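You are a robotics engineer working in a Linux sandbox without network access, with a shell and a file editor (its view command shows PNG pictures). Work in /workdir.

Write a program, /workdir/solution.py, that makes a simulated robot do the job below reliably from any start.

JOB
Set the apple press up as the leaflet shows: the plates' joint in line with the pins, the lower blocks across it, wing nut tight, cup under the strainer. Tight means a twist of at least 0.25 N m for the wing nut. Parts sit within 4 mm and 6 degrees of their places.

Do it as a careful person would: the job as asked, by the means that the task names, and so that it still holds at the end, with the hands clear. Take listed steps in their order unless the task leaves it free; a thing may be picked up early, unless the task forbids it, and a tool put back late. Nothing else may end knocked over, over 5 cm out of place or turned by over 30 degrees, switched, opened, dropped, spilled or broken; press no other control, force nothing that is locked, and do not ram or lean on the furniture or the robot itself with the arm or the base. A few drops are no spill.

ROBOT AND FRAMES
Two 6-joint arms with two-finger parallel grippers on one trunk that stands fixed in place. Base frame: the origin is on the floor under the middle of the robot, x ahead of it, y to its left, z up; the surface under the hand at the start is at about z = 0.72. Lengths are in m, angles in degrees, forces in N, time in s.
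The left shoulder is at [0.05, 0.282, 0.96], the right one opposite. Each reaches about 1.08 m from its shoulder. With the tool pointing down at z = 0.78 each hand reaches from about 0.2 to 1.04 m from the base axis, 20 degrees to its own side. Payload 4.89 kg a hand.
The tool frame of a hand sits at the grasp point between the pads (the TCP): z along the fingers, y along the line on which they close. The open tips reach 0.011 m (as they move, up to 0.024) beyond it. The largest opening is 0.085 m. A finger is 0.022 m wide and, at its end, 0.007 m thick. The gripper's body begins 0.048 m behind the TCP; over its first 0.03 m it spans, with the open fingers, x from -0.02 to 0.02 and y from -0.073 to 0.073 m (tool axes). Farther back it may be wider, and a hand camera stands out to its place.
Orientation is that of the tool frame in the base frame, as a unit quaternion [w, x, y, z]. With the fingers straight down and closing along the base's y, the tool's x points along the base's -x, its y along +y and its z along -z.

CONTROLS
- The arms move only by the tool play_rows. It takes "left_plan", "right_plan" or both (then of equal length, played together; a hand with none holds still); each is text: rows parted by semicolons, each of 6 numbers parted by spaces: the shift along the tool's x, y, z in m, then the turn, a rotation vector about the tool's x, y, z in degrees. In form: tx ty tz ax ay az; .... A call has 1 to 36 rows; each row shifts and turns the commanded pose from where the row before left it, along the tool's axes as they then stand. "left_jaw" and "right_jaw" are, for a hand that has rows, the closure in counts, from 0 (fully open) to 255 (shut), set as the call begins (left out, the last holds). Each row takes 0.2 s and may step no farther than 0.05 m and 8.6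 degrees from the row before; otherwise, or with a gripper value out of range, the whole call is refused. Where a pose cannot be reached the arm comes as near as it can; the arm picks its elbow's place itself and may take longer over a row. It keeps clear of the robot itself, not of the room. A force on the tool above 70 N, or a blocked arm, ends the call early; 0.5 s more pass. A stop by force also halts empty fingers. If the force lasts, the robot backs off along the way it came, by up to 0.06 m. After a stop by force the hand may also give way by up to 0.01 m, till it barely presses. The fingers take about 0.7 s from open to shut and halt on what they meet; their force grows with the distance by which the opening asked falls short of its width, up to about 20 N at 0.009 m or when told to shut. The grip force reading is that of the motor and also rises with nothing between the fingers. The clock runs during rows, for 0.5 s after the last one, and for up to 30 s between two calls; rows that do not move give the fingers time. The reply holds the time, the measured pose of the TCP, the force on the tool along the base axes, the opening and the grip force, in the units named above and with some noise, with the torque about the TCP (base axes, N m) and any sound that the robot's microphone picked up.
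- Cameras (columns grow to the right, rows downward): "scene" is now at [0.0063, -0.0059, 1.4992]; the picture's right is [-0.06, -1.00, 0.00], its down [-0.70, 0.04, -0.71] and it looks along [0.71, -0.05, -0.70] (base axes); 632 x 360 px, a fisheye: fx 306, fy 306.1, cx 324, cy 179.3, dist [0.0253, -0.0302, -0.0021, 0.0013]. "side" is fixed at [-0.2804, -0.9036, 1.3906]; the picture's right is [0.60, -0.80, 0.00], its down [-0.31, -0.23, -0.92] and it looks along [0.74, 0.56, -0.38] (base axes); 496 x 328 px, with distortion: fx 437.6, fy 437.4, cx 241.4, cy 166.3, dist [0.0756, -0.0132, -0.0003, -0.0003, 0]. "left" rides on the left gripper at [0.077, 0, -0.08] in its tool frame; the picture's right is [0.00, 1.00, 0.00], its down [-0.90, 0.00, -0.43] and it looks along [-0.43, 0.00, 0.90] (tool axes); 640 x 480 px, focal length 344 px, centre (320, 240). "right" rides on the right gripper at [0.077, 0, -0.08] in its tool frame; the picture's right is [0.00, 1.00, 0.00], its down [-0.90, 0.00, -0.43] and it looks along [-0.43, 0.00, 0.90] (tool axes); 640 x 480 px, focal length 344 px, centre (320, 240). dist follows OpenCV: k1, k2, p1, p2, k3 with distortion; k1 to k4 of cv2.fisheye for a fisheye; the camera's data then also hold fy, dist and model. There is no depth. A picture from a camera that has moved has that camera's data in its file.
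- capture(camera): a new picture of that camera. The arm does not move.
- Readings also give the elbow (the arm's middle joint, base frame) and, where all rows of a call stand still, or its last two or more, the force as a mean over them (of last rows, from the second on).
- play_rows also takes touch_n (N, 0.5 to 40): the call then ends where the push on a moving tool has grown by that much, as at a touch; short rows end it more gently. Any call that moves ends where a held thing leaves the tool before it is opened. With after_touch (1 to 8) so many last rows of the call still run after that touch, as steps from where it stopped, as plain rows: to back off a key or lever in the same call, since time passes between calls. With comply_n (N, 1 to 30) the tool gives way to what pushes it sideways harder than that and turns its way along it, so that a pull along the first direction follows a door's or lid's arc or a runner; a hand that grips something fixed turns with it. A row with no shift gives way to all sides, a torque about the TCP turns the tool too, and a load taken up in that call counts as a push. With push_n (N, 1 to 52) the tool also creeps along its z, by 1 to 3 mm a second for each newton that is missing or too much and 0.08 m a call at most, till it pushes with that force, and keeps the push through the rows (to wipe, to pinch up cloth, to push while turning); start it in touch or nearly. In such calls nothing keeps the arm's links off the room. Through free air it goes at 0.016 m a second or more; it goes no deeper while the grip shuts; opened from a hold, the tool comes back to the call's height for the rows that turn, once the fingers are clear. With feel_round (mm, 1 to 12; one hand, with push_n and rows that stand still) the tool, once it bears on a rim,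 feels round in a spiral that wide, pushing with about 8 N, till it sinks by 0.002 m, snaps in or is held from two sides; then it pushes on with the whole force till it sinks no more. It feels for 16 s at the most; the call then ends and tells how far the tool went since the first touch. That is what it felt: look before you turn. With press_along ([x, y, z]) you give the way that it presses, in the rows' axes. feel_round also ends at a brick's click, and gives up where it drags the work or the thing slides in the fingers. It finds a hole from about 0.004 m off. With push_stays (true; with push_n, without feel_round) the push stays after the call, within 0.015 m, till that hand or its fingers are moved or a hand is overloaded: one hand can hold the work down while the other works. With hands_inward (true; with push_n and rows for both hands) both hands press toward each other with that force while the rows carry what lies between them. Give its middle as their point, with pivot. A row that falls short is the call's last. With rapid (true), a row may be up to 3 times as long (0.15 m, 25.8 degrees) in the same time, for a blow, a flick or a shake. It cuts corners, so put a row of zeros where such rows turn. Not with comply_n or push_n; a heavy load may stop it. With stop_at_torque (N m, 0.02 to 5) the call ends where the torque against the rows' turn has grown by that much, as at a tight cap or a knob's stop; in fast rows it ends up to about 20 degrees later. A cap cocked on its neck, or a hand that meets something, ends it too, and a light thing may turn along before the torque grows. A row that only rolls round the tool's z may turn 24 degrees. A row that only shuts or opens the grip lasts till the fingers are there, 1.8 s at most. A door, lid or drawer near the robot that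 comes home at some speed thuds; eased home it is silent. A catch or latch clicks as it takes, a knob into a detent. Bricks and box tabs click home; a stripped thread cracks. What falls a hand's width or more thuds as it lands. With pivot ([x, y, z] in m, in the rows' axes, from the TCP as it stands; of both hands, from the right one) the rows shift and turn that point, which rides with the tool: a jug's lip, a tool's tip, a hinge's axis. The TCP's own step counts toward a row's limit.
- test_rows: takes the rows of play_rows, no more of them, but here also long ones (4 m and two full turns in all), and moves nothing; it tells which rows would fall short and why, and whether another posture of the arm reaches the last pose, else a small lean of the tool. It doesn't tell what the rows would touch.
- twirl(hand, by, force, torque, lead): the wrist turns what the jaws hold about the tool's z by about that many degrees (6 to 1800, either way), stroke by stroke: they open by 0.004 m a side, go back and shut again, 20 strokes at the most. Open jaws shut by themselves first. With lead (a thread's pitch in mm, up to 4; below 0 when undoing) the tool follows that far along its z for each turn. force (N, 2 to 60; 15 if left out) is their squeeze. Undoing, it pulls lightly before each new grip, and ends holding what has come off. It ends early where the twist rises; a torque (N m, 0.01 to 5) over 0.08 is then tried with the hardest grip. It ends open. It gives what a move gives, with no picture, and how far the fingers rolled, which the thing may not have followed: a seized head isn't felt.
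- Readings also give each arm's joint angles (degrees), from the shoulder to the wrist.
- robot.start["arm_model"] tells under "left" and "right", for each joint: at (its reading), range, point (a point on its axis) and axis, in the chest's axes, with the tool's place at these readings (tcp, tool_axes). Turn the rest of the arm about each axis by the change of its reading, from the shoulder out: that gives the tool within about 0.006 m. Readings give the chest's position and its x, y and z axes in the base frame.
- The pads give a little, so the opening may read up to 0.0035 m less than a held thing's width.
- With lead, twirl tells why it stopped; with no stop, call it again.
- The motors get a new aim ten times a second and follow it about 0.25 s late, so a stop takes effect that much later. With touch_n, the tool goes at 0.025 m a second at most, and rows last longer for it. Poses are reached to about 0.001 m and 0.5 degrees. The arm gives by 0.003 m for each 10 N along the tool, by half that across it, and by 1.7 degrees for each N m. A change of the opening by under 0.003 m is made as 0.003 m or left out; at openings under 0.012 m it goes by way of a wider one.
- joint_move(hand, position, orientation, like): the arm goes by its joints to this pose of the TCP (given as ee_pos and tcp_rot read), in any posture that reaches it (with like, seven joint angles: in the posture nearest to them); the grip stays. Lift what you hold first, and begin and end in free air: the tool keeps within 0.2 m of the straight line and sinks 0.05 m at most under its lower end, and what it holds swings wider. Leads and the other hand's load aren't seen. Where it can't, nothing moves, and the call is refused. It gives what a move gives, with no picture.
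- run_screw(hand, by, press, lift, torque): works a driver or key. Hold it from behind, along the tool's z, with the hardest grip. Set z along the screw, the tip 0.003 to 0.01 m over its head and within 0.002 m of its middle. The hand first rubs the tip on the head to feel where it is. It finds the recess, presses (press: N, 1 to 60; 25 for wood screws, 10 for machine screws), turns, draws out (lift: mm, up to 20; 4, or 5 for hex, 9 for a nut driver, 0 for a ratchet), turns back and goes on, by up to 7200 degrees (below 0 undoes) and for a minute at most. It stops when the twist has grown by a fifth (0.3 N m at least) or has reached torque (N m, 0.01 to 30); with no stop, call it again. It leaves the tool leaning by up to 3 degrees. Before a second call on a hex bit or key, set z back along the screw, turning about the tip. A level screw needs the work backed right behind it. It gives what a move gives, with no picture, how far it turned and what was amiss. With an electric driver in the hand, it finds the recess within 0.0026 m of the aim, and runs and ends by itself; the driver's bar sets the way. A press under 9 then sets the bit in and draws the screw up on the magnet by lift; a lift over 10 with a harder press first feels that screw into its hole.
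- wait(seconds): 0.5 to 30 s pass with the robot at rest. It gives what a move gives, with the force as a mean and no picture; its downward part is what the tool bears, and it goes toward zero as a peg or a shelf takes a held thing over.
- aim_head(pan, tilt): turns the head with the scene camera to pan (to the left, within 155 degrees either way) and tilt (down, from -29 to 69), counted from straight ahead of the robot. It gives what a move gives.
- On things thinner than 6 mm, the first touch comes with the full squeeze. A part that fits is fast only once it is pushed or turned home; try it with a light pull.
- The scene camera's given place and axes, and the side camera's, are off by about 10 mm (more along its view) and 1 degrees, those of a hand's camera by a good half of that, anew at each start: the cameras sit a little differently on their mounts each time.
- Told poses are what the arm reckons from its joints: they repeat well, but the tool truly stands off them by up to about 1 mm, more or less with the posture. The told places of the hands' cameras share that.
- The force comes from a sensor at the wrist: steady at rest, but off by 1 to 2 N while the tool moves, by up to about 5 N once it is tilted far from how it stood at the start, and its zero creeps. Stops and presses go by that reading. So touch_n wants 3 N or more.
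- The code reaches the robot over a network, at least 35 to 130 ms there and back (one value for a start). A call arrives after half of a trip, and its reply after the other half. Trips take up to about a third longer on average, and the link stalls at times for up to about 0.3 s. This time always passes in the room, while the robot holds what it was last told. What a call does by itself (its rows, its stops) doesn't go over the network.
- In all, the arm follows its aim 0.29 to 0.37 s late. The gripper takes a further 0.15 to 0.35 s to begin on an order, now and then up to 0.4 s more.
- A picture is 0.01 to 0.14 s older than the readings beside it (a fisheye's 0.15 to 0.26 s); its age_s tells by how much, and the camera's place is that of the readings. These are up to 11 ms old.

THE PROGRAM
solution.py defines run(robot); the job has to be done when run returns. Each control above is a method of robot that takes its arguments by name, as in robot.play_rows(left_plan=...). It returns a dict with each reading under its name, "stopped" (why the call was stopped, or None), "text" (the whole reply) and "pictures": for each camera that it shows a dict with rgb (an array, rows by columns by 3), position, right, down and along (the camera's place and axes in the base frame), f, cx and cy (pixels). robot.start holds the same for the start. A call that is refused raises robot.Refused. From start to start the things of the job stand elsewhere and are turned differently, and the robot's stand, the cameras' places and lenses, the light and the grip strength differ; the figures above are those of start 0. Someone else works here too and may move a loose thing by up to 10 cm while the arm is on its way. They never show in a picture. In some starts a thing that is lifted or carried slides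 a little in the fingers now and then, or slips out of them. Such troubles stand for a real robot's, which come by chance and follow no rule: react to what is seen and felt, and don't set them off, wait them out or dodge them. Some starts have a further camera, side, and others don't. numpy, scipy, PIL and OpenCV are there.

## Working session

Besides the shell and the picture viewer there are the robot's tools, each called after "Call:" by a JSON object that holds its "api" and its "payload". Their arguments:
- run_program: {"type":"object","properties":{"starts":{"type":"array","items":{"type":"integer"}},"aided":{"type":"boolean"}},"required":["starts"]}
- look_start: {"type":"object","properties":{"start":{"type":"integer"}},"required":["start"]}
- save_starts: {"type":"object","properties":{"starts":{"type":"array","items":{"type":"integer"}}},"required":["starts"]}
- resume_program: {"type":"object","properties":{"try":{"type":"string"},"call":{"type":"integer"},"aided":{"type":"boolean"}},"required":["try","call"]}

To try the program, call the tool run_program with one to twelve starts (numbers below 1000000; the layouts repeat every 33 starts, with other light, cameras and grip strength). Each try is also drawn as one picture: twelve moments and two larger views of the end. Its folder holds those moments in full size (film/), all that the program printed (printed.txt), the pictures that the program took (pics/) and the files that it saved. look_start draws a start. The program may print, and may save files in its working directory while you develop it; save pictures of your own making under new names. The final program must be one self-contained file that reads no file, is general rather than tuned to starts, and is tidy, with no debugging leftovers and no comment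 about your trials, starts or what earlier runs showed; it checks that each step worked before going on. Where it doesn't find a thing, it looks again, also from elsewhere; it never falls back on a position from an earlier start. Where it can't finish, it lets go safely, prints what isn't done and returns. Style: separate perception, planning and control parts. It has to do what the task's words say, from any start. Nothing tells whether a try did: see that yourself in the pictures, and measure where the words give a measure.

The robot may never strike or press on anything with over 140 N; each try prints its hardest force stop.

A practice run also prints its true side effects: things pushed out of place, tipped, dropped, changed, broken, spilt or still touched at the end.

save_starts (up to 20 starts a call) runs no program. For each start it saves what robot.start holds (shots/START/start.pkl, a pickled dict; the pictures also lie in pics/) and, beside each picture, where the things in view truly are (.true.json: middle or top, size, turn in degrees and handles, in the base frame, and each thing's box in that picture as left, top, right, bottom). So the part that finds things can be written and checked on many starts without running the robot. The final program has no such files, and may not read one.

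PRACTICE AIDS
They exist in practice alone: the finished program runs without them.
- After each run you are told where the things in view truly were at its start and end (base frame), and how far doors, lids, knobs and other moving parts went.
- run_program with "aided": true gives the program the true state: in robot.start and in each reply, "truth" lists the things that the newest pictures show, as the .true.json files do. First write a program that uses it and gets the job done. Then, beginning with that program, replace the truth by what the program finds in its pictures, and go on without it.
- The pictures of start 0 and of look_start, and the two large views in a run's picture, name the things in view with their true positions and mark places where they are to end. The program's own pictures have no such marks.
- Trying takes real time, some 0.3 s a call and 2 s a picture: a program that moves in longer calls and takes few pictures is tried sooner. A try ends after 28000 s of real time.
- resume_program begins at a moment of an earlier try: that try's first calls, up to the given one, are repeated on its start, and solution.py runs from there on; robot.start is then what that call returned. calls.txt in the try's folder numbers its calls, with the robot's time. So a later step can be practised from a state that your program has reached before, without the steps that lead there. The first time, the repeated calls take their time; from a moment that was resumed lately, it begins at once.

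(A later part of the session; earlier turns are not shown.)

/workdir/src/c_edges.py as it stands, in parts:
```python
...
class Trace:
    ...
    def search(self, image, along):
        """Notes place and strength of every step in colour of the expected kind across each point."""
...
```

Call:
{"api": "run_program", "payload": {"starts": [115,116,117,118,119,120,121,122,123,124,125,126]}}

```text
start 115: the program ran to its end; ended at 1052 s after 511 calls; force stops 0; side effects: none; picture: runs/040_start115/film.png
truly, at the start (base frame, m): basket pin middle [0.659, 0.387, 0.757], turned -101.0 degrees; basket pin middle [0.706, 0.378, 0.757], turned -101.0 degrees; half plate middle [0.489, 0.165, 0.736], turned 2.0 degrees; half plate middle [0.901, 0.39, 0.736], turned -169.0 degrees; oak block middle [0.509, -0.475, 0.731], turned 79.0 degrees; oak block middle [0.637, -0.376, 0.731], turned 23.0 degrees; oak block middle [0.598, -0.213, 0.731], turned 133.0 degrees; oak block middle [0.589, -0.505, 0.731], turned 132.0 degrees; iron pressure disc middle [0.821, 0.236, 0.729], turned -105.0 degrees; brass washer middle [0.669, -0.476, 0.724], turned -62.0 degrees; little strainer middle [0.79, -0.296, 0.73], turned 8.0 degrees; green enamel cup middle [0.512, -0.355, 0.744], turned 18.0 degrees; wing nut middle [0.836, -0.066, 0.735], turned -136.0 degrees; pin holder middle [0.683, 0.383, 0.737], turned -11.0 degrees
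truly, at the end (base frame, m): basket pin middle [0.687, -0.041, 0.858], turned -171.0 degrees; basket pin middle [0.687, 0.131, 0.858], turned -177.0 degrees; half plate middle [0.655, 0.044, 0.881], turned 91.0 degrees; half plate middle [0.72, 0.044, 0.881], turned -90.0 degrees; oak block middle [0.721, 0.046, 0.912], turned 90.0 degrees; oak block middle [0.688, 0.078, 0.89], turned 0.0 degrees; oak block middle [0.655, 0.045, 0.912], turned -90.0 degrees; oak block middle [0.687, 0.011, 0.89], turned 180.0 degrees; iron pressure disc middle [0.687, 0.045, 0.932], turned -135.0 degrees; brass washer middle [0.688, 0.045, 0.945], turned 7.0 degrees; little strainer middle [0.687, -0.098, 0.799], turned 39.0 degrees; green enamel cup middle [0.688, -0.097, 0.756], turned 139.0 degrees; wing nut middle [0.687, 0.045, 0.965], turned -142.0 degrees
[196] Trying again: the plate has shifted too far in the fingers.
[511] The press is set up.

start 116: the program ran to its end; ended at 877 s after 432 calls; force stops 0; side effects: none; picture: runs/040_start116/film.png
truly, at the start (base frame, m): basket pin middle [0.678, 0.404, 0.757], turned -84.0 degrees; basket pin middle [0.726, 0.409, 0.757], turned -84.0 degrees; half plate middle [0.828, 0.249, 0.736], turned -61.0 degrees; half plate middle [0.905, 0.427, 0.736], turned -81.0 degrees; oak block middle [0.654, -0.258, 0.731], turned -91.0 degrees; oak block middle [0.554, -0.351, 0.731], turned 107.0 degrees; oak block middle [0.714, -0.263, 0.731], turned -80.0 degrees; oak block middle [0.589, -0.128, 0.731], turned 49.0 degrees; iron pressure disc middle [0.984, 0.144, 0.729], turned -112.0 degrees; brass washer middle [0.769, -0.33, 0.724], turned -89.0 degrees; little strainer middle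 [0.867, -0.522, 0.73], turned 125.0 degrees; green enamel cup middle [0.816, -0.256, 0.744], turned -87.0 degrees; wing nut middle [0.883, -0.317, 0.735], turned 0.0 degrees
truly, at the end (base frame, m): basket pin middle [0.787, -0.041, 0.858], turned -151.0 degrees; basket pin middle [0.787, 0.131, 0.858], turned -153.0 degrees; half plate middle [0.756, 0.046, 0.881], turned 90.0 degrees; half plate middle [0.819, 0.045, 0.881], turned -90.0 degrees; oak block middle [0.755, 0.046, 0.912], turned -90.0 degrees; oak block middle [0.787, 0.078, 0.89], turned 180.0 degrees; oak block middle [0.82, 0.046, 0.912], turned -90.0 degrees; oak block middle [0.787, 0.013, 0.89], turned 0.0 degrees; iron pressure disc middle [0.787, 0.045, 0.932], turned -98.0 degrees; brass washer middle [0.788, 0.046, 0.945], turned -60.0 degrees; little strainer middle [0.788, -0.097, 0.799], turned 169.0 degrees; green enamel cup middle [0.787, -0.099, 0.756], turned -56.0 degrees; wing nut middle [0.787, 0.045, 0.965], turned 25.0 degrees
[420] Adjusting the cup [ 6.   1.  -0.4] [ 0.   0.1 -0.1]
[432] The press is set up.

start 117: the program ran to its end; ended at 1464 s after 628 calls; force stops 0; side effects: none; picture: runs/040_start117/film.png
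truly, at the start (base frame, m): basket pin middle [0.652, 0.268, 0.757], turned -73.0 degrees; basket pin middle [0.698, 0.282, 0.757], turned -73.0 degrees; half plate middle [0.628, 0.031, 0.736], turned 81.0 degrees; half plate middle [1.043, 0.103, 0.736], turned -102.0 degrees; oak block middle [0.843, -0.439, 0.731], turned 25.0 degrees; oak block middle [0.76, -0.559, 0.731], turned -48.0 degrees; oak block middle [0.939, -0.471, 0.731], turned 109.0 degrees; oak block middle [0.674, -0.374, 0.731], turned -97.0 degrees; iron pressure disc middle [0.776, 0.136, 0.729], turned 33.0 degrees; brass washer middle [0.631, -0.286, 0.724], turned 53.0 degrees; little strainer middle [0.828, -0.314, 0.73], turned 6.0 degrees; green enamel cup middle [0.922, -0.319, 0.744], turned 3.0 degrees; wing nut middle [0.75, -0.642, 0.735], turned -1.0 degrees
truly, at the end (base frame, m): basket pin middle [0.837, -0.141, 0.858], turned -8.0 degrees; basket pin middle [0.837, 0.031, 0.858], turned -172.0 degrees; half plate middle [0.806, -0.055, 0.881], turned 90.0 degrees; half plate middle [0.87, -0.056, 0.881], turned -90.0 degrees; oak block middle [0.837, -0.088, 0.89], turned 0.0 degrees; oak block middle [0.836, -0.022, 0.89], turned 0.0 degrees; oak block middle [0.804, -0.055, 0.912], turned -90.0 degrees; oak block middle [0.87, -0.055, 0.912], turned -89.0 degrees; iron pressure disc middle [0.837, -0.056, 0.932], turned -7.0 degrees; brass washer middle [0.837, -0.055, 0.945], turned 37.0 degrees; little strainer middle [0.836, -0.198, 0.799], turned 46.0 degrees; green enamel cup middle [0.837, -0.197, 0.756], turned 34.0 degrees; wing nut middle [0.837, -0.055, 0.965], turned -149.0 degrees
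[175] Trying again: the part has slipped out of the fingers.
[199] Trying again: the part has slipped out of the fingers.
[253] Trying again: the part has slipped out of the fingers.
[456] Trying again: the part has slipped out of the fingers.
[628] The press is set up.

start 118: the program ran to its end; ended at 907 s after 451 calls; force stops 0; side effects: none; picture: runs/040_start118/film.png
truly, at the start (base frame, m): basket pin middle [0.813, 0.358, 0.757], turned -104.0 degrees; basket pin middle [0.859, 0.347, 0.757], turned -104.0 degrees; half plate middle [0.587, -0.026, 0.736], turned 177.0 degrees; half plate middle [0.705, 0.225, 0.736], turned -89.0 degrees; oak block middle [0.662, -0.459, 0.731], turned 18.0 degrees; oak block middle [0.813, -0.61, 0.731], turned 158.0 degrees; oak block middle [0.871, -0.306, 0.731], turned 105.0 degrees; oak block middle [0.965, -0.542, 0.731], turned -126.0 degrees; iron pressure disc middle [1.036, 0.118, 0.729], turned -121.0 degrees; brass washer middle [0.755, -0.373, 0.724], turned 158.0 degrees; little strainer middle [0.943, -0.392, 0.73], turned -75.0 degrees; green enamel cup middle [0.794, -0.52, 0.744], turned -39.0 degrees; wing nut middle [0.855, -0.415, 0.735], turned 161.0 degrees
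truly, at the end (base frame, m): basket pin middle [0.837, 0.031, 0.858], turned 134.0 degrees; basket pin middle [0.837, -0.142, 0.858], turned -118.0 degrees; half plate middle [0.805, -0.055, 0.881], turned 90.0 degrees; half plate middle [0.87, -0.056, 0.881], turned -90.0 degrees; oak block middle [0.837, -0.088, 0.89], turned 0.0 degrees; oak block middle [0.804, -0.054, 0.912], turned -90.0 degrees; oak block middle [0.87, -0.054, 0.912], turned 90.0 degrees; oak block middle [0.836, -0.022, 0.89], turned -180.0 degrees; iron pressure disc middle [0.837, -0.055, 0.932], turned -127.0 degrees; brass washer middle [0.838, -0.054, 0.945], turned -157.0 degrees; little strainer middle [0.836, -0.198, 0.799], turned -29.0 degrees; green enamel cup middle [0.838, -0.197, 0.756], turned 6.0 degrees; wing nut middle [0.837, -0.055, 0.965], turned -144.0 degrees
[451] The press is set up.

start 119: the program ran to its end; ended at 1228 s after 569 calls; force stops 0; side effects: none; picture: runs/040_start119/film.png
truly, at the start (base frame, m): basket pin middle [0.544, 0.547, 0.757], turned -114.0 degrees; basket pin middle [0.588, 0.528, 0.757], turned -114.0 degrees; half plate middle [0.939, 0.393, 0.736], turned 40.0 degrees; half plate middle [0.779, 0.483, 0.736], turned 115.0 degrees; oak block middle [0.526, -0.01, 0.731], turned 25.0 degrees; oak block middle [0.698, -0.204, 0.731], turned -124.0 degrees; oak block middle [0.555, 0.099, 0.731], turned -94.0 degrees; oak block middle [0.782, -0.007, 0.731], turned -108.0 degrees; iron pressure disc middle [0.92, 0.538, 0.729], turned -15.0 degrees; brass washer middle [0.898, 0.238, 0.724], turned -118.0 degrees; little strainer middle [0.92, -0.021, 0.73], turned 76.0 degrees; green enamel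 cup middle [0.82, -0.164, 0.744], turned 73.0 degrees; wing nut middle [0.643, -0.024, 0.735], turned -95.0 degrees; pin holder middle [0.566, 0.537, 0.737], turned -24.0 degrees
truly, at the end (base frame, m): basket pin middle [0.737, 0.331, 0.858], turned 145.0 degrees; basket pin middle [0.737, 0.159, 0.858], turned 171.0 degrees; half plate middle [0.77, 0.245, 0.881], turned -90.0 degrees; half plate middle [0.704, 0.245, 0.881], turned 90.0 degrees; oak block middle [0.737, 0.278, 0.89], turned 0.0 degrees; oak block middle [0.737, 0.212, 0.89], turned 180.0 degrees; oak block middle [0.77, 0.245, 0.912], turned 90.0 degrees; oak block middle [0.704, 0.246, 0.912], turned -90.0 degrees; iron pressure disc middle [0.737, 0.245, 0.932], turned -68.0 degrees; brass washer middle [0.737, 0.245, 0.945], turned 27.0 degrees; little strainer middle [0.736, 0.103, 0.799], turned 151.0 degrees; green enamel cup middle [0.735, 0.104, 0.756], turned 97.0 degrees; wing nut middle [0.737, 0.245, 0.965], turned 2.0 degrees
[119] Trying again: the plate was not in the fingers.
[296] Trying again: the part has slipped out of the fingers.
[344] Trying again: the part has slipped out of the fingers.
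[559] Adjusting the cup [ 4.1  1.3 -0.2] [ 0.   0.1 -0. ]
[569] The press is set up.

start 120: the program ran to its end; ended at 879 s after 420 calls; force stops 0; side effects: none; picture: runs/040_start120/film.png
truly, at the start (base frame, m): basket pin middle [0.536, 0.358, 0.757], turned -87.0 degrees; basket pin middle [0.584, 0.361, 0.757], turned -87.0 degrees; half plate middle [0.499, 0.182, 0.736], turned -81.0 degrees; half plate middle [0.75, 0.338, 0.736], turned -35.0 degrees; oak block middle [0.768, -0.24, 0.731], turned -23.0 degrees; oak block middle [0.75, -0.349, 0.731], turned 114.0 degrees; oak block middle [0.836, -0.006, 0.731], turned 104.0 degrees; oak block middle [0.511, -0.216, 0.731], turned -76.0 degrees; iron pressure disc middle [0.931, 0.406, 0.729], turned 27.0 degrees; brass washer middle [0.48, -0.101, 0.724], turned 103.0 degrees; little strainer middle [0.765, -0.162, 0.73], turned 151.0 degrees; green enamel cup middle [0.65, -0.259, 0.744], turned -172.0 degrees; wing nut middle [0.531, -0.339, 0.735], turned -47.0 degrees; pin holder middle [0.56, 0.359, 0.737], turned 3.0 degrees
truly, at the end (base frame, m): basket pin middle [0.687, 0.009, 0.858], turned -152.0 degrees; basket pin middle [0.687, 0.181, 0.858], turned 149.0 degrees; half plate middle [0.72, 0.096, 0.881], turned -90.0 degrees; half plate middle [0.655, 0.095, 0.881], turned 90.0 degrees; oak block middle [0.687, 0.062, 0.89], turned 0.0 degrees; oak block middle [0.688, 0.128, 0.89], turned -180.0 degrees; oak block middle [0.654, 0.096, 0.912], turned 90.0 degrees; oak block middle [0.72, 0.096, 0.912], turned -90.0 degrees; iron pressure disc middle [0.687, 0.095, 0.932], turned -22.0 degrees; brass washer middle [0.688, 0.094, 0.945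], turned 98.0 degrees; little strainer middle [0.687, -0.047, 0.799], turned -178.0 degrees; green enamel cup middle [0.687, -0.047, 0.756], turned -127.0 degrees; wing nut middle [0.687, 0.095, 0.965], turned 41.0 degrees
[420] The press is set up.

start 121: the program ran to its end; ended at 870 s after 406 calls; force stops 0; side effects: none; picture: runs/040_start121/film.png
truly, at the start (base frame, m): basket pin middle [0.284, 0.78, 0.757], turned -35.0 degrees; basket pin middle [0.312, 0.819, 0.757], turned -35.0 degrees; half plate middle [0.673, 0.762, 0.736], turned 19.0 degrees; half plate middle [0.374, 0.688, 0.736], turned 98.0 degrees; oak block middle [0.982, 0.04, 0.731], turned -77.0 degrees; oak block middle [0.95, 0.369, 0.731], turned 22.0 degrees; oak block middle [0.928, 0.201, 0.731], turned -78.0 degrees; oak block middle [0.572, 0.236, 0.731], turned 55.0 degrees; iron pressure disc middle [0.454, 0.837, 0.729], turned 158.0 degrees; brass washer middle [0.752, 0.562, 0.724], turned -26.0 degrees; little strainer middle [0.687, 0.213, 0.73], turned -79.0 degrees; green enamel cup middle [0.776, 0.292, 0.744], turned 80.0 degrees; wing nut middle [0.485, 0.367, 0.735], turned 129.0 degrees; pin holder middle [0.298, 0.799, 0.737], turned 55.0 degrees
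truly, at the end (base frame, m): basket pin middle [0.656, 0.457, 0.858], turned -124.0 degrees; basket pin middle [0.535, 0.579, 0.858], turned -89.0 degrees; half plate middle [0.572, 0.495, 0.881], turned 135.0 degrees; half plate middle [0.619, 0.541, 0.881], turned -45.0 degrees; oak block middle [0.619, 0.541, 0.912], turned -45.0 degrees; oak block middle [0.572, 0.541, 0.89], turned 45.0 degrees; oak block middle [0.573, 0.494, 0.912], turned -45.0 degrees; oak block middle [0.619, 0.494, 0.89], turned 45.0 degrees; iron pressure disc middle [0.595, 0.517, 0.932], turned 158.0 degrees; brass washer middle [0.595, 0.518, 0.945], turned -41.0 degrees; little strainer middle [0.696, 0.416, 0.799], turned -107.0 degrees; green enamel cup middle [0.696, 0.418, 0.756], turned 155.0 degrees; wing nut middle [0.595, 0.518, 0.965], turned -144.0 degrees; pin holder middle [0.298, 0.799, 0.737], turned 55.0 degrees
[406] The press is set up.

start 122: the program ran to its end; ended at 944 s after 443 calls; force stops 0; side effects: none; picture: runs/040_start122/film.png
truly, at the start (base frame, m): basket pin middle [0.818, 0.401, 0.757], turned -94.0 degrees; basket pin middle [0.866, 0.398, 0.757], turned -94.0 degrees; half plate middle [0.568, -0.074, 0.736], turned -137.0 degrees; half plate middle [1.02, 0.135, 0.736], turned 97.0 degrees; oak block middle [0.946, -0.382, 0.731], turned -62.0 degrees; oak block middle [0.568, -0.506, 0.731], turned -118.0 degrees; oak block middle [0.787, -0.271, 0.731], turned -145.0 degrees; oak block middle [0.913, -0.256, 0.731], turned 88.0 degrees; iron pressure disc middle [0.724, 0.21, 0.729], turned -156.0 degrees; brass washer middle [0.874, -0.476, 0.724], turned 10.0 degrees; little strainer middle [0.575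, -0.212, 0.73], turned 3.0 degrees; green enamel cup middle [0.783, -0.528, 0.744], turned -114.0 degrees; wing nut middle [0.708, -0.395, 0.735], turned -44.0 degrees
truly, at the end (base frame, m): basket pin middle [0.787, 0.081, 0.858], turned 143.0 degrees; basket pin middle [0.787, -0.091, 0.858], turned -113.0 degrees; half plate middle [0.756, -0.004, 0.881], turned 90.0 degrees; half plate middle [0.82, -0.005, 0.881], turned -90.0 degrees; oak block middle [0.786, 0.028, 0.89], turned 0.0 degrees; oak block middle [0.819, -0.004, 0.912], turned -90.0 degrees; oak block middle [0.789, -0.038, 0.89], turned 180.0 degrees; oak block middle [0.754, -0.004, 0.912], turned 90.0 degrees; iron pressure disc middle [0.788, -0.005, 0.932], turned 174.0 degrees; brass washer middle [0.787, -0.004, 0.945], turned 70.0 degrees; little strainer middle [0.787, -0.148, 0.799], turned 34.0 degrees; green enamel cup middle [0.787, -0.147, 0.756], turned -68.0 degrees; wing nut middle [0.787, -0.005, 0.965], turned 32.0 degrees
[443] The press is set up.

start 123: the program ran to its end; ended at 1056 s after 511 calls; force stops 0; side effects: none; picture: runs/040_start123/film.png
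truly, at the start (base frame, m): basket pin middle [0.83, 0.383, 0.757], turned -82.0 degrees; basket pin middle [0.878, 0.39, 0.757], turned -82.0 degrees; half plate middle [1.039, 0.166, 0.736], turned 140.0 degrees; half plate middle [0.619, 0.27, 0.736], turned -106.0 degrees; oak block middle [0.884, -0.34, 0.731], turned -120.0 degrees; oak block middle [0.631, -0.202, 0.731], turned -120.0 degrees; oak block middle [0.817, -0.475, 0.731], turned 83.0 degrees; oak block middle [0.671, -0.387, 0.731], turned 124.0 degrees; iron pressure disc middle [0.922, 0.482, 0.729], turned 8.0 degrees; brass washer middle [0.652, -0.073, 0.724], turned 33.0 degrees; little strainer middle [0.747, -0.324, 0.73], turned 85.0 degrees; green enamel cup middle [0.649, 0.046, 0.744], turned 82.0 degrees; wing nut middle [0.764, -0.186, 0.735], turned 33.0 degrees; pin holder middle [0.854, 0.386, 0.737], turned 8.0 degrees
truly, at the end (base frame, m): basket pin middle [0.837, 0.18, 0.858], turned -154.0 degrees; basket pin middle [0.837, 0.009, 0.858], turned -148.0 degrees; half plate middle [0.871, 0.095, 0.881], turned -90.0 degrees; half plate middle [0.806, 0.095, 0.881], turned 90.0 degrees; oak block middle [0.871, 0.096, 0.912], turned -90.0 degrees; oak block middle [0.837, 0.128, 0.89], turned 0.0 degrees; oak block middle [0.805, 0.095, 0.912], turned -90.0 degrees; oak block middle [0.839, 0.062, 0.89], turned 180.0 degrees; iron pressure disc middle [0.838, 0.095, 0.932], turned -48.0 degrees; brass washer middle [0.838, 0.095, 0.945], turned -84.0 degrees; little strainer middle [0.838, -0.048, 0.799], turned 131.0 degrees; green enamel cup middle [0.838, -0.048, 0.756], turned 97.0 degrees; wing nut middle [0.837, 0.095, 0.965], turned 28.0 degrees
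[213] Trying again: the block was not in the fingers.
[368] Trying again: the part has slipped out of the fingers.
[511] The press is set up.

start 124: the program ran to its end; ended at 890 s after 433 calls; force stops 0; side effects: none; picture: runs/040_start124/film.png
truly, at the start (base frame, m): basket pin middle [0.523, 0.327, 0.757], turned -54.0 degrees; basket pin middle [0.562, 0.356, 0.757], turned -54.0 degrees; half plate middle [0.567, 0.176, 0.736], turned 90.0 degrees; half plate middle [0.717, 0.261, 0.736], turned 68.0 degrees; oak block middle [0.681, -0.465, 0.731], turned -19.0 degrees; oak block middle [0.819, -0.584, 0.731], turned 44.0 degrees; oak block middle [0.506, -0.359, 0.731], turned -11.0 degrees; oak block middle [0.785, -0.35, 0.731], turned 105.0 degrees; iron pressure disc middle [0.853, 0.375, 0.729], turned 118.0 degrees; brass washer middle [0.87, -0.322, 0.724], turned -64.0 degrees; little strainer middle [0.653, -0.581, 0.73], turned 72.0 degrees; green enamel cup middle [0.912, -0.093, 0.744], turned -77.0 degrees; wing nut middle [0.891, -0.212, 0.735], turned -139.0 degrees; pin holder middle [0.543, 0.341, 0.737], turned 36.0 degrees
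truly, at the end (base frame, m): basket pin middle [0.737, -0.091, 0.858], turned -80.0 degrees; basket pin middle [0.737, 0.081, 0.858], turned -120.0 degrees; half plate middle [0.769, -0.006, 0.881], turned -89.0 degrees; half plate middle [0.705, -0.007, 0.881], turned 90.0 degrees; oak block middle [0.738, -0.038, 0.89], turned 0.0 degrees; oak block middle [0.737, 0.029, 0.89], turned 0.0 degrees; oak block middle [0.703, -0.005, 0.912], turned 91.0 degrees; oak block middle [0.769, -0.004, 0.912], turned -90.0 degrees; iron pressure disc middle [0.736, -0.006, 0.932], turned 67.0 degrees; brass washer middle [0.737, -0.004, 0.945], turned -3.0 degrees; little strainer middle [0.737, -0.148, 0.799], turned 132.0 degrees; green enamel cup middle [0.737, -0.148, 0.756], turned -76.0 degrees; wing nut middle [0.737, -0.005, 0.965], turned -154.0 degrees
[433] The press is set up.

start 125: the program ran to its end; ended at 939 s after 450 calls; force stops 0; side effects: none; picture: runs/040_start125/film.png
truly, at the start (base frame, m): basket pin middle [0.703, 0.372, 0.757], turned -82.0 degrees; basket pin middle [0.75, 0.378, 0.757], turned -82.0 degrees; half plate middle [0.916, 0.352, 0.736], turned 35.0 degrees; half plate middle [1.008, 0.148, 0.736], turned -95.0 degrees; oak block middle [0.551, -0.448, 0.731], turned -45.0 degrees; oak block middle [0.932, -0.474, 0.731], turned 82.0 degrees; oak block middle [0.646, -0.232, 0.731], turned 28.0 degrees; oak block middle [0.725, -0.439, 0.731], turned -70.0 degrees; iron pressure disc middle [0.715, 0.245, 0.729], turned -175.0 degrees; brass washer middle [0.672, -0.097, 0.724], turned 127.0 degrees; little strainer middle [0.83, -0.465, 0.73], turned -17.0 degrees; green enamel cup middle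 [0.926, -0.28, 0.744], turned -148.0 degrees; wing nut middle [0.652, 0.032, 0.735], turned -132.0 degrees
truly, at the end (base frame, m): basket pin middle [0.837, 0.081, 0.858], turned 156.0 degrees; basket pin middle [0.837, -0.091, 0.858], turned -98.0 degrees; half plate middle [0.806, -0.005, 0.881], turned 90.0 degrees; half plate middle [0.87, -0.005, 0.881], turned -90.0 degrees; oak block middle [0.805, -0.004, 0.912], turned 91.0 degrees; oak block middle [0.87, -0.005, 0.912], turned 91.0 degrees; oak block middle [0.837, -0.038, 0.89], turned 0.0 degrees; oak block middle [0.838, 0.028, 0.89], turned 0.0 degrees; iron pressure disc middle [0.838, -0.005, 0.932], turned 143.0 degrees; brass washer middle [0.837, -0.005, 0.945], turned 112.0 degrees; little strainer middle [0.837, -0.148, 0.799], turned 87.0 degrees; green enamel cup middle [0.838, -0.147, 0.756], turned -118.0 degrees; wing nut middle [0.837, -0.005, 0.965], turned 171.0 degrees
[450] The press is set up.

start 126: the program ran to its end; ended at 1010 s after 502 calls; force stops 0; side effects: none; picture: runs/040_start126/film.png
truly, at the start (base frame, m): basket pin middle [0.729, 0.32, 0.757], turned -71.0 degrees; basket pin middle [0.774, 0.336, 0.757], turned -71.0 degrees; half plate middle [0.622, 0.07, 0.736], turned -70.0 degrees; half plate middle [0.963, 0.182, 0.736], turned -107.0 degrees; oak block middle [0.8, -0.297, 0.731], turned -12.0 degrees; oak block middle [0.584, -0.259, 0.731], turned 97.0 degrees; oak block middle [0.873, -0.633, 0.731], turned 5.0 degrees; oak block middle [0.857, -0.386, 0.731], turned 14.0 degrees; iron pressure disc middle [1.023, -0.018, 0.729], turned -77.0 degrees; brass washer middle [0.68, -0.047, 0.724], turned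 41.0 degrees; little strainer middle [0.653, -0.255, 0.73], turned 112.0 degrees; green enamel cup middle [0.676, -0.506, 0.744], turned 70.0 degrees; wing nut middle [0.771, -0.476, 0.735], turned -44.0 degrees
truly, at the end (base frame, m): basket pin middle [0.837, 0.031, 0.858], turned -156.0 degrees; basket pin middle [0.837, -0.141, 0.858], turned -90.0 degrees; half plate middle [0.806, -0.054, 0.881], turned 90.0 degrees; half plate middle [0.87, -0.054, 0.881], turned -90.0 degrees; oak block middle [0.804, -0.054, 0.912], turned 90.0 degrees; oak block middle [0.87, -0.054, 0.912], turned 90.0 degrees; oak block middle [0.839, -0.022, 0.89], turned 0.0 degrees; oak block middle [0.839, -0.087, 0.89], turned 0.0 degrees; iron pressure disc middle [0.837, -0.055, 0.932], turned -47.0 degrees; brass washer middle [0.838, -0.055, 0.945], turned 55.0 degrees; little strainer middle [0.837, -0.198, 0.799], turned 157.0 degrees; green enamel cup middle [0.838, -0.197, 0.756], turned 115.0 degrees; wing nut middle [0.837, -0.055, 0.965], turned 32.0 degrees
[293] Dragging disc [-37. 186.  -1.] [-0.  0.  1.]
[325] Trying again: the disc was not in the fingers.
[502] The press is set up.
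```

```bash
cd /workdir; for d in runs/03[689]_start* runs/040_start*; do grep -A12 "plan .* the cup" $d/debug.txt | grep "plan\|held\|sits" | sed 's/\[[0-9]*\] *//' | awk -v d=${d##*/} '{s=s" | "$0} END{print d s}' | sed 's/  */ /g;s/the cup//' | cut -c1-260; done | awk '{m=$0; if (m ~ /miss (0\.[4-9]|[1-9])/) print}'; python - <<'E'
import glob,re,collections
import numpy as np
D=collections.defaultdict(list)
for f in glob.glob('/workdir/runs/03[689]_start*/debug.txt')+glob.glob('/workdir/runs/040*/debug.txt'):
    cur=None;last={}
    for l in open(f):
        if m:=re.search(r'plan \w+ (the [a-z ]+?) \d',l): cur=m[1]
        if (m:=re.search(r'miss ([\d.]+)',l)) and 'free' not in cur: last[cur]=float(m[1])
    for k,v in last.items(): D[k].append(v)
for k,v in D.items(): print(k,len(v),np.round(np.percentile(v,[50,90,100]),2))
E
```

```text
036_start77 | plan right  1.26 lean 30 [270. -24. 0.] [ 0. 0. 105.] | held 1 False 0.62 [-0.4 -0. 0.5] [0. 0.1 0. ] | sits 0.65 [ 4. 0.3 -0.3] [ 0.2 0.1 -0.1] miss 1.01 | sits 0.67 [ 0.8 0. -0. ] [ 0. 0. -0.] miss 0.19
036_start80 | plan right  1.51 lean 40 [ 117. -193. 0.] [-0. -0. 60.] | held 1 False 0.69 [-0.1 0.2 0.4] [ 0.3 -0.4 0. ] | sits 0.63 [ 2.1 -0.6 -0.2] [-0. 0. 0.1] miss 0.56
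036_start82 | plan right  1.67 lean 30 [ 398. -175. -0.] [-0. -0. 15.] | held 1 False 0.67 [-0. -0.1 0.4] [0.4 0. 0. ] | sits 0.6 [ 1.6 1. -0.1] [ 0. 0. -0.2] miss 0.48
036_start83 | plan right  1.28 lean 30 [301. 27. 2.] [ 0. 0. 118.] | held 1 False 0.59 [ 0.9 -0.2 -0.7] [ 0. -0.3 -0. ] | sits 0.59 [ 2.4 -0.1 0.2] [ 0. -0. -0.1] miss 0.6
036_start86 | plan right  1.19 lean 30 [409. 83. 0.] [ -0. 0. 120.] | plan right the cup 1.13 lean 30 [407. 74. -1.] [ 0. -0. 120.] | held 1 False 0.65 [0.8 0.3 0.4] [-0.2 -1.7 -0. ] | sits 0.65 [1.7 0.5 0.3] [ 0.1 0.1 -0.2] miss 0.46
038_start92 | plan right  1.28 lean 30 [275. 90. 0.] [ 0. 0. 120.] | held 1 False 0.69 [ 1.6 0.5 -0.2] [-0.1 -0.1 -0. ] | sits 0.62 [ 2.1 -0.9 0.2] [-0. -0. -0.1] miss 0.56
038_start93 | plan right  1.4 lean 40 [ 451. -161. 0.] [-0. 0. 90.] | held 1 False 0.67 [-0.4 -0. 0.8] [ 0.2 -0.6 0. ] | sits 0.67 [1.9 0.1 0.2] [ 0.1 0.2 -0.1] miss 0.5
038_start95 | plan right  1.32 lean 40 [ 172. -202. 0.] [ -0. 0. 120.] | held 1 False 0.73 [-0.6 0.2 0.4] [ 0.2 -0.1 0. ] | sits 0.68 [ 1.5 -0.6 0.3] [ 0. 0. -0.] miss 0.42
038_start96 | plan right  1.29 lean 40 [328. 20. 0.] [ -0. -0. 105.] | held 1 False 0.65 [ 0.4 0.1 -0.2] [ 0.2 0. -0. ] | sits 0.6 [ 4.3 -0.7 0. ] [-0.1 0.2 0.1] miss 1.12 | sits 0.62 [0.3 1. 0.2] [-0. 0.1 0.1] miss 0.27
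038_start97 | plan right  1.43 lean 30 [ 248. -200. 0.] [ 0. -0. 135.] | held 1 False 0.7 [1.1 0.4 0.4] [-0.1 -0.1 -0. ] | sits 0.65 [ 1.6 0.4 -0.1] [ 0. -0. -0.] miss 0.41
039_start103 | plan right  1.38 lean 40 [ 129. -196. 0.] [ 0. 0. 90.] | held 1 False 0.78 [-0.5 -0.2 0.6] [ 0.1 -0.2 0. ] | sits 0.63 [ 2.3 -0.3 0.3] [-0. 0. 0.1] miss 0.6
039_start105 | plan right  1.56 lean 40 [ 344. -238. 1.] [ 0. 0. 45.] | held 1 False 0.63 [ 0.5 -0.5 -0.1] [-0.2 -0.9 -0. ] | sits 0.65 [1.7 0.1 0.4] [-0. 0. -0.] miss 0.44
039_start106 | plan right  1.32 lean 30 [282. -84. -0.] [ -0. -0. 105.] | held 1 False 0.6 [1.4 0.4 0.4] [-0.1 -1.1 -0. ] | sits 0.6 [ 1.4 -0.3 -0.6] [-0. -0. 0.2] miss 0.4
039_start110 | plan right  1.34 lean 40 [270. -25. 1.] [ 0. 0. 105.] | held 1 False 0.74 [ 0.1 0.1 -0.1] [ 0.2 -0.1 0. ] | sits 0.68 [ 3.1 1.2 -0.3] [-0. 0. -0.] miss 0.82 | sits 0.68 [ 1. -0.5 -0. ] [0. 0.1 0. ] miss 0.28
039_start111 | plan right  1.27 lean 30 [313. 107. 0.] [ -0. -0. 105.] | held 1 False 0.59 [-0.6 -0. 0.4] [0.1 0.1 0. ] | sits 0.69 [ 2.9 0.3 -0.1] [ 0.1 0.1 -0. ] miss 0.75 | sits 0.57 [ 0.6 -0.2 0.2] [-0. -0.1 -0.1] miss 0.14
039_start113 | plan right  1.48 lean 30 [ 118. -194. 0.] [ 0. -0. 60.] | held 1 False 0.52 [ 0.6 -0.1 0.8] [ 0.2 -0.8 0. ] | sits 0.59 [ 2.2 -1.2 0.3] [-0. 0. -0.1] miss 0.62
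040_start115 | plan right  1.71 lean 40 [ 400. -175. 0.] [-0. 0. 15.] | held 1 False 0.68 [ 0.1 -0.2 0.7] [ 0.2 -0.4 0. ] | sits 0.59 [ 1.8 0.1 -0.1] [-0. 0.1 0.1] miss 0.45
040_start116 | plan right  1.25 lean 30 [302. 27. 2.] [ 0. 0. 119.] | held 1 False 0.57 [-0.5 -0.2 -0.2] [-0.1 0.1 0. ] | sits 0.57 [ 6. 1. -0.4] [ 0. 0.1 -0.1] miss 1.55 | sits 0.56 [-0.8 0.7 0.1] [ 0. -0. -0.1] miss 0.28
040_start117 | plan right  1.31 lean 40 [264. 84. 1.] [ 0. -0. 105.] | held 1 False 0.73 [-0.3 -0.1 0.6] [ 0.3 -0.2 0. ] | sits 0.69 [2.4 0.2 0.3] [0. 0.1 0. ] miss 0.61
040_start121 | plan left  1.68 lean 30 [288. -32. 0.] [-0. 0. 75.] | held 1 False 0.48 [-0.5 0.1 0.8] [ 0.2 -0.8 0. ] | sits 0.48 [ 1.9 0.5 -0.1] [ 0. -0. -0.] miss 0.49
040_start122 | plan right  1.39 lean 40 [523. -3. -0.] [-0. 0. 90.] | held 1 False 0.59 [ 1.6 -0. 0.5] [-0.2 -1.9 -0. ] | sits 0.65 [ 1.5 -0.6 -0.4] [0. 0. 0.1] miss 0.42
040_start125 | plan right  1.3 lean 40 [275. 89. 0.] [ 0. 0. 105.] | held 1 False 0.71 [ 0. -0.3 0.1] [ 0.1 -0. 0. ] | sits 0.63 [1.5 0.7 0.3] [ 0. -0. -0.1] miss 0.42
040_start126 | plan right  1.4 lean 40 [ 451. -162. -0.] [-0. 0. 90.] | held 1 False 0.7 [-0.3 -0.3 0.7] [ 0.1 -0.3 0. ] | sits 0.68 [ 1.8 -0.1 -0.2] [0. 0. 0.1] miss 0.46
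the pin opposite the spout 48 [0.19 0.32 0.79]
the pin by the spout 47 [0.22 0.52 0.88]
the rear half plate 47 [0.22 0.31 0.46]
the front half plate 47 [0.19 0.32 0.47]
the left lower block 47 [0.16 0.45 0.61]
the right lower block 47 [0.22 0.41 0.58]
the front upper block 47 [0.2  0.35 0.43]
the rear upper block 47 [0.21 0.38 0.53]
the pressure disc 47 [0.19 0.25 0.41]
the washer 47 [0.11 0.19 0.32]
the wing nut 47 [0. 0. 0.]
the strainer 47 [0.19 0.27 0.33]
the cup 47 [0.35 0.56 0.62]
```

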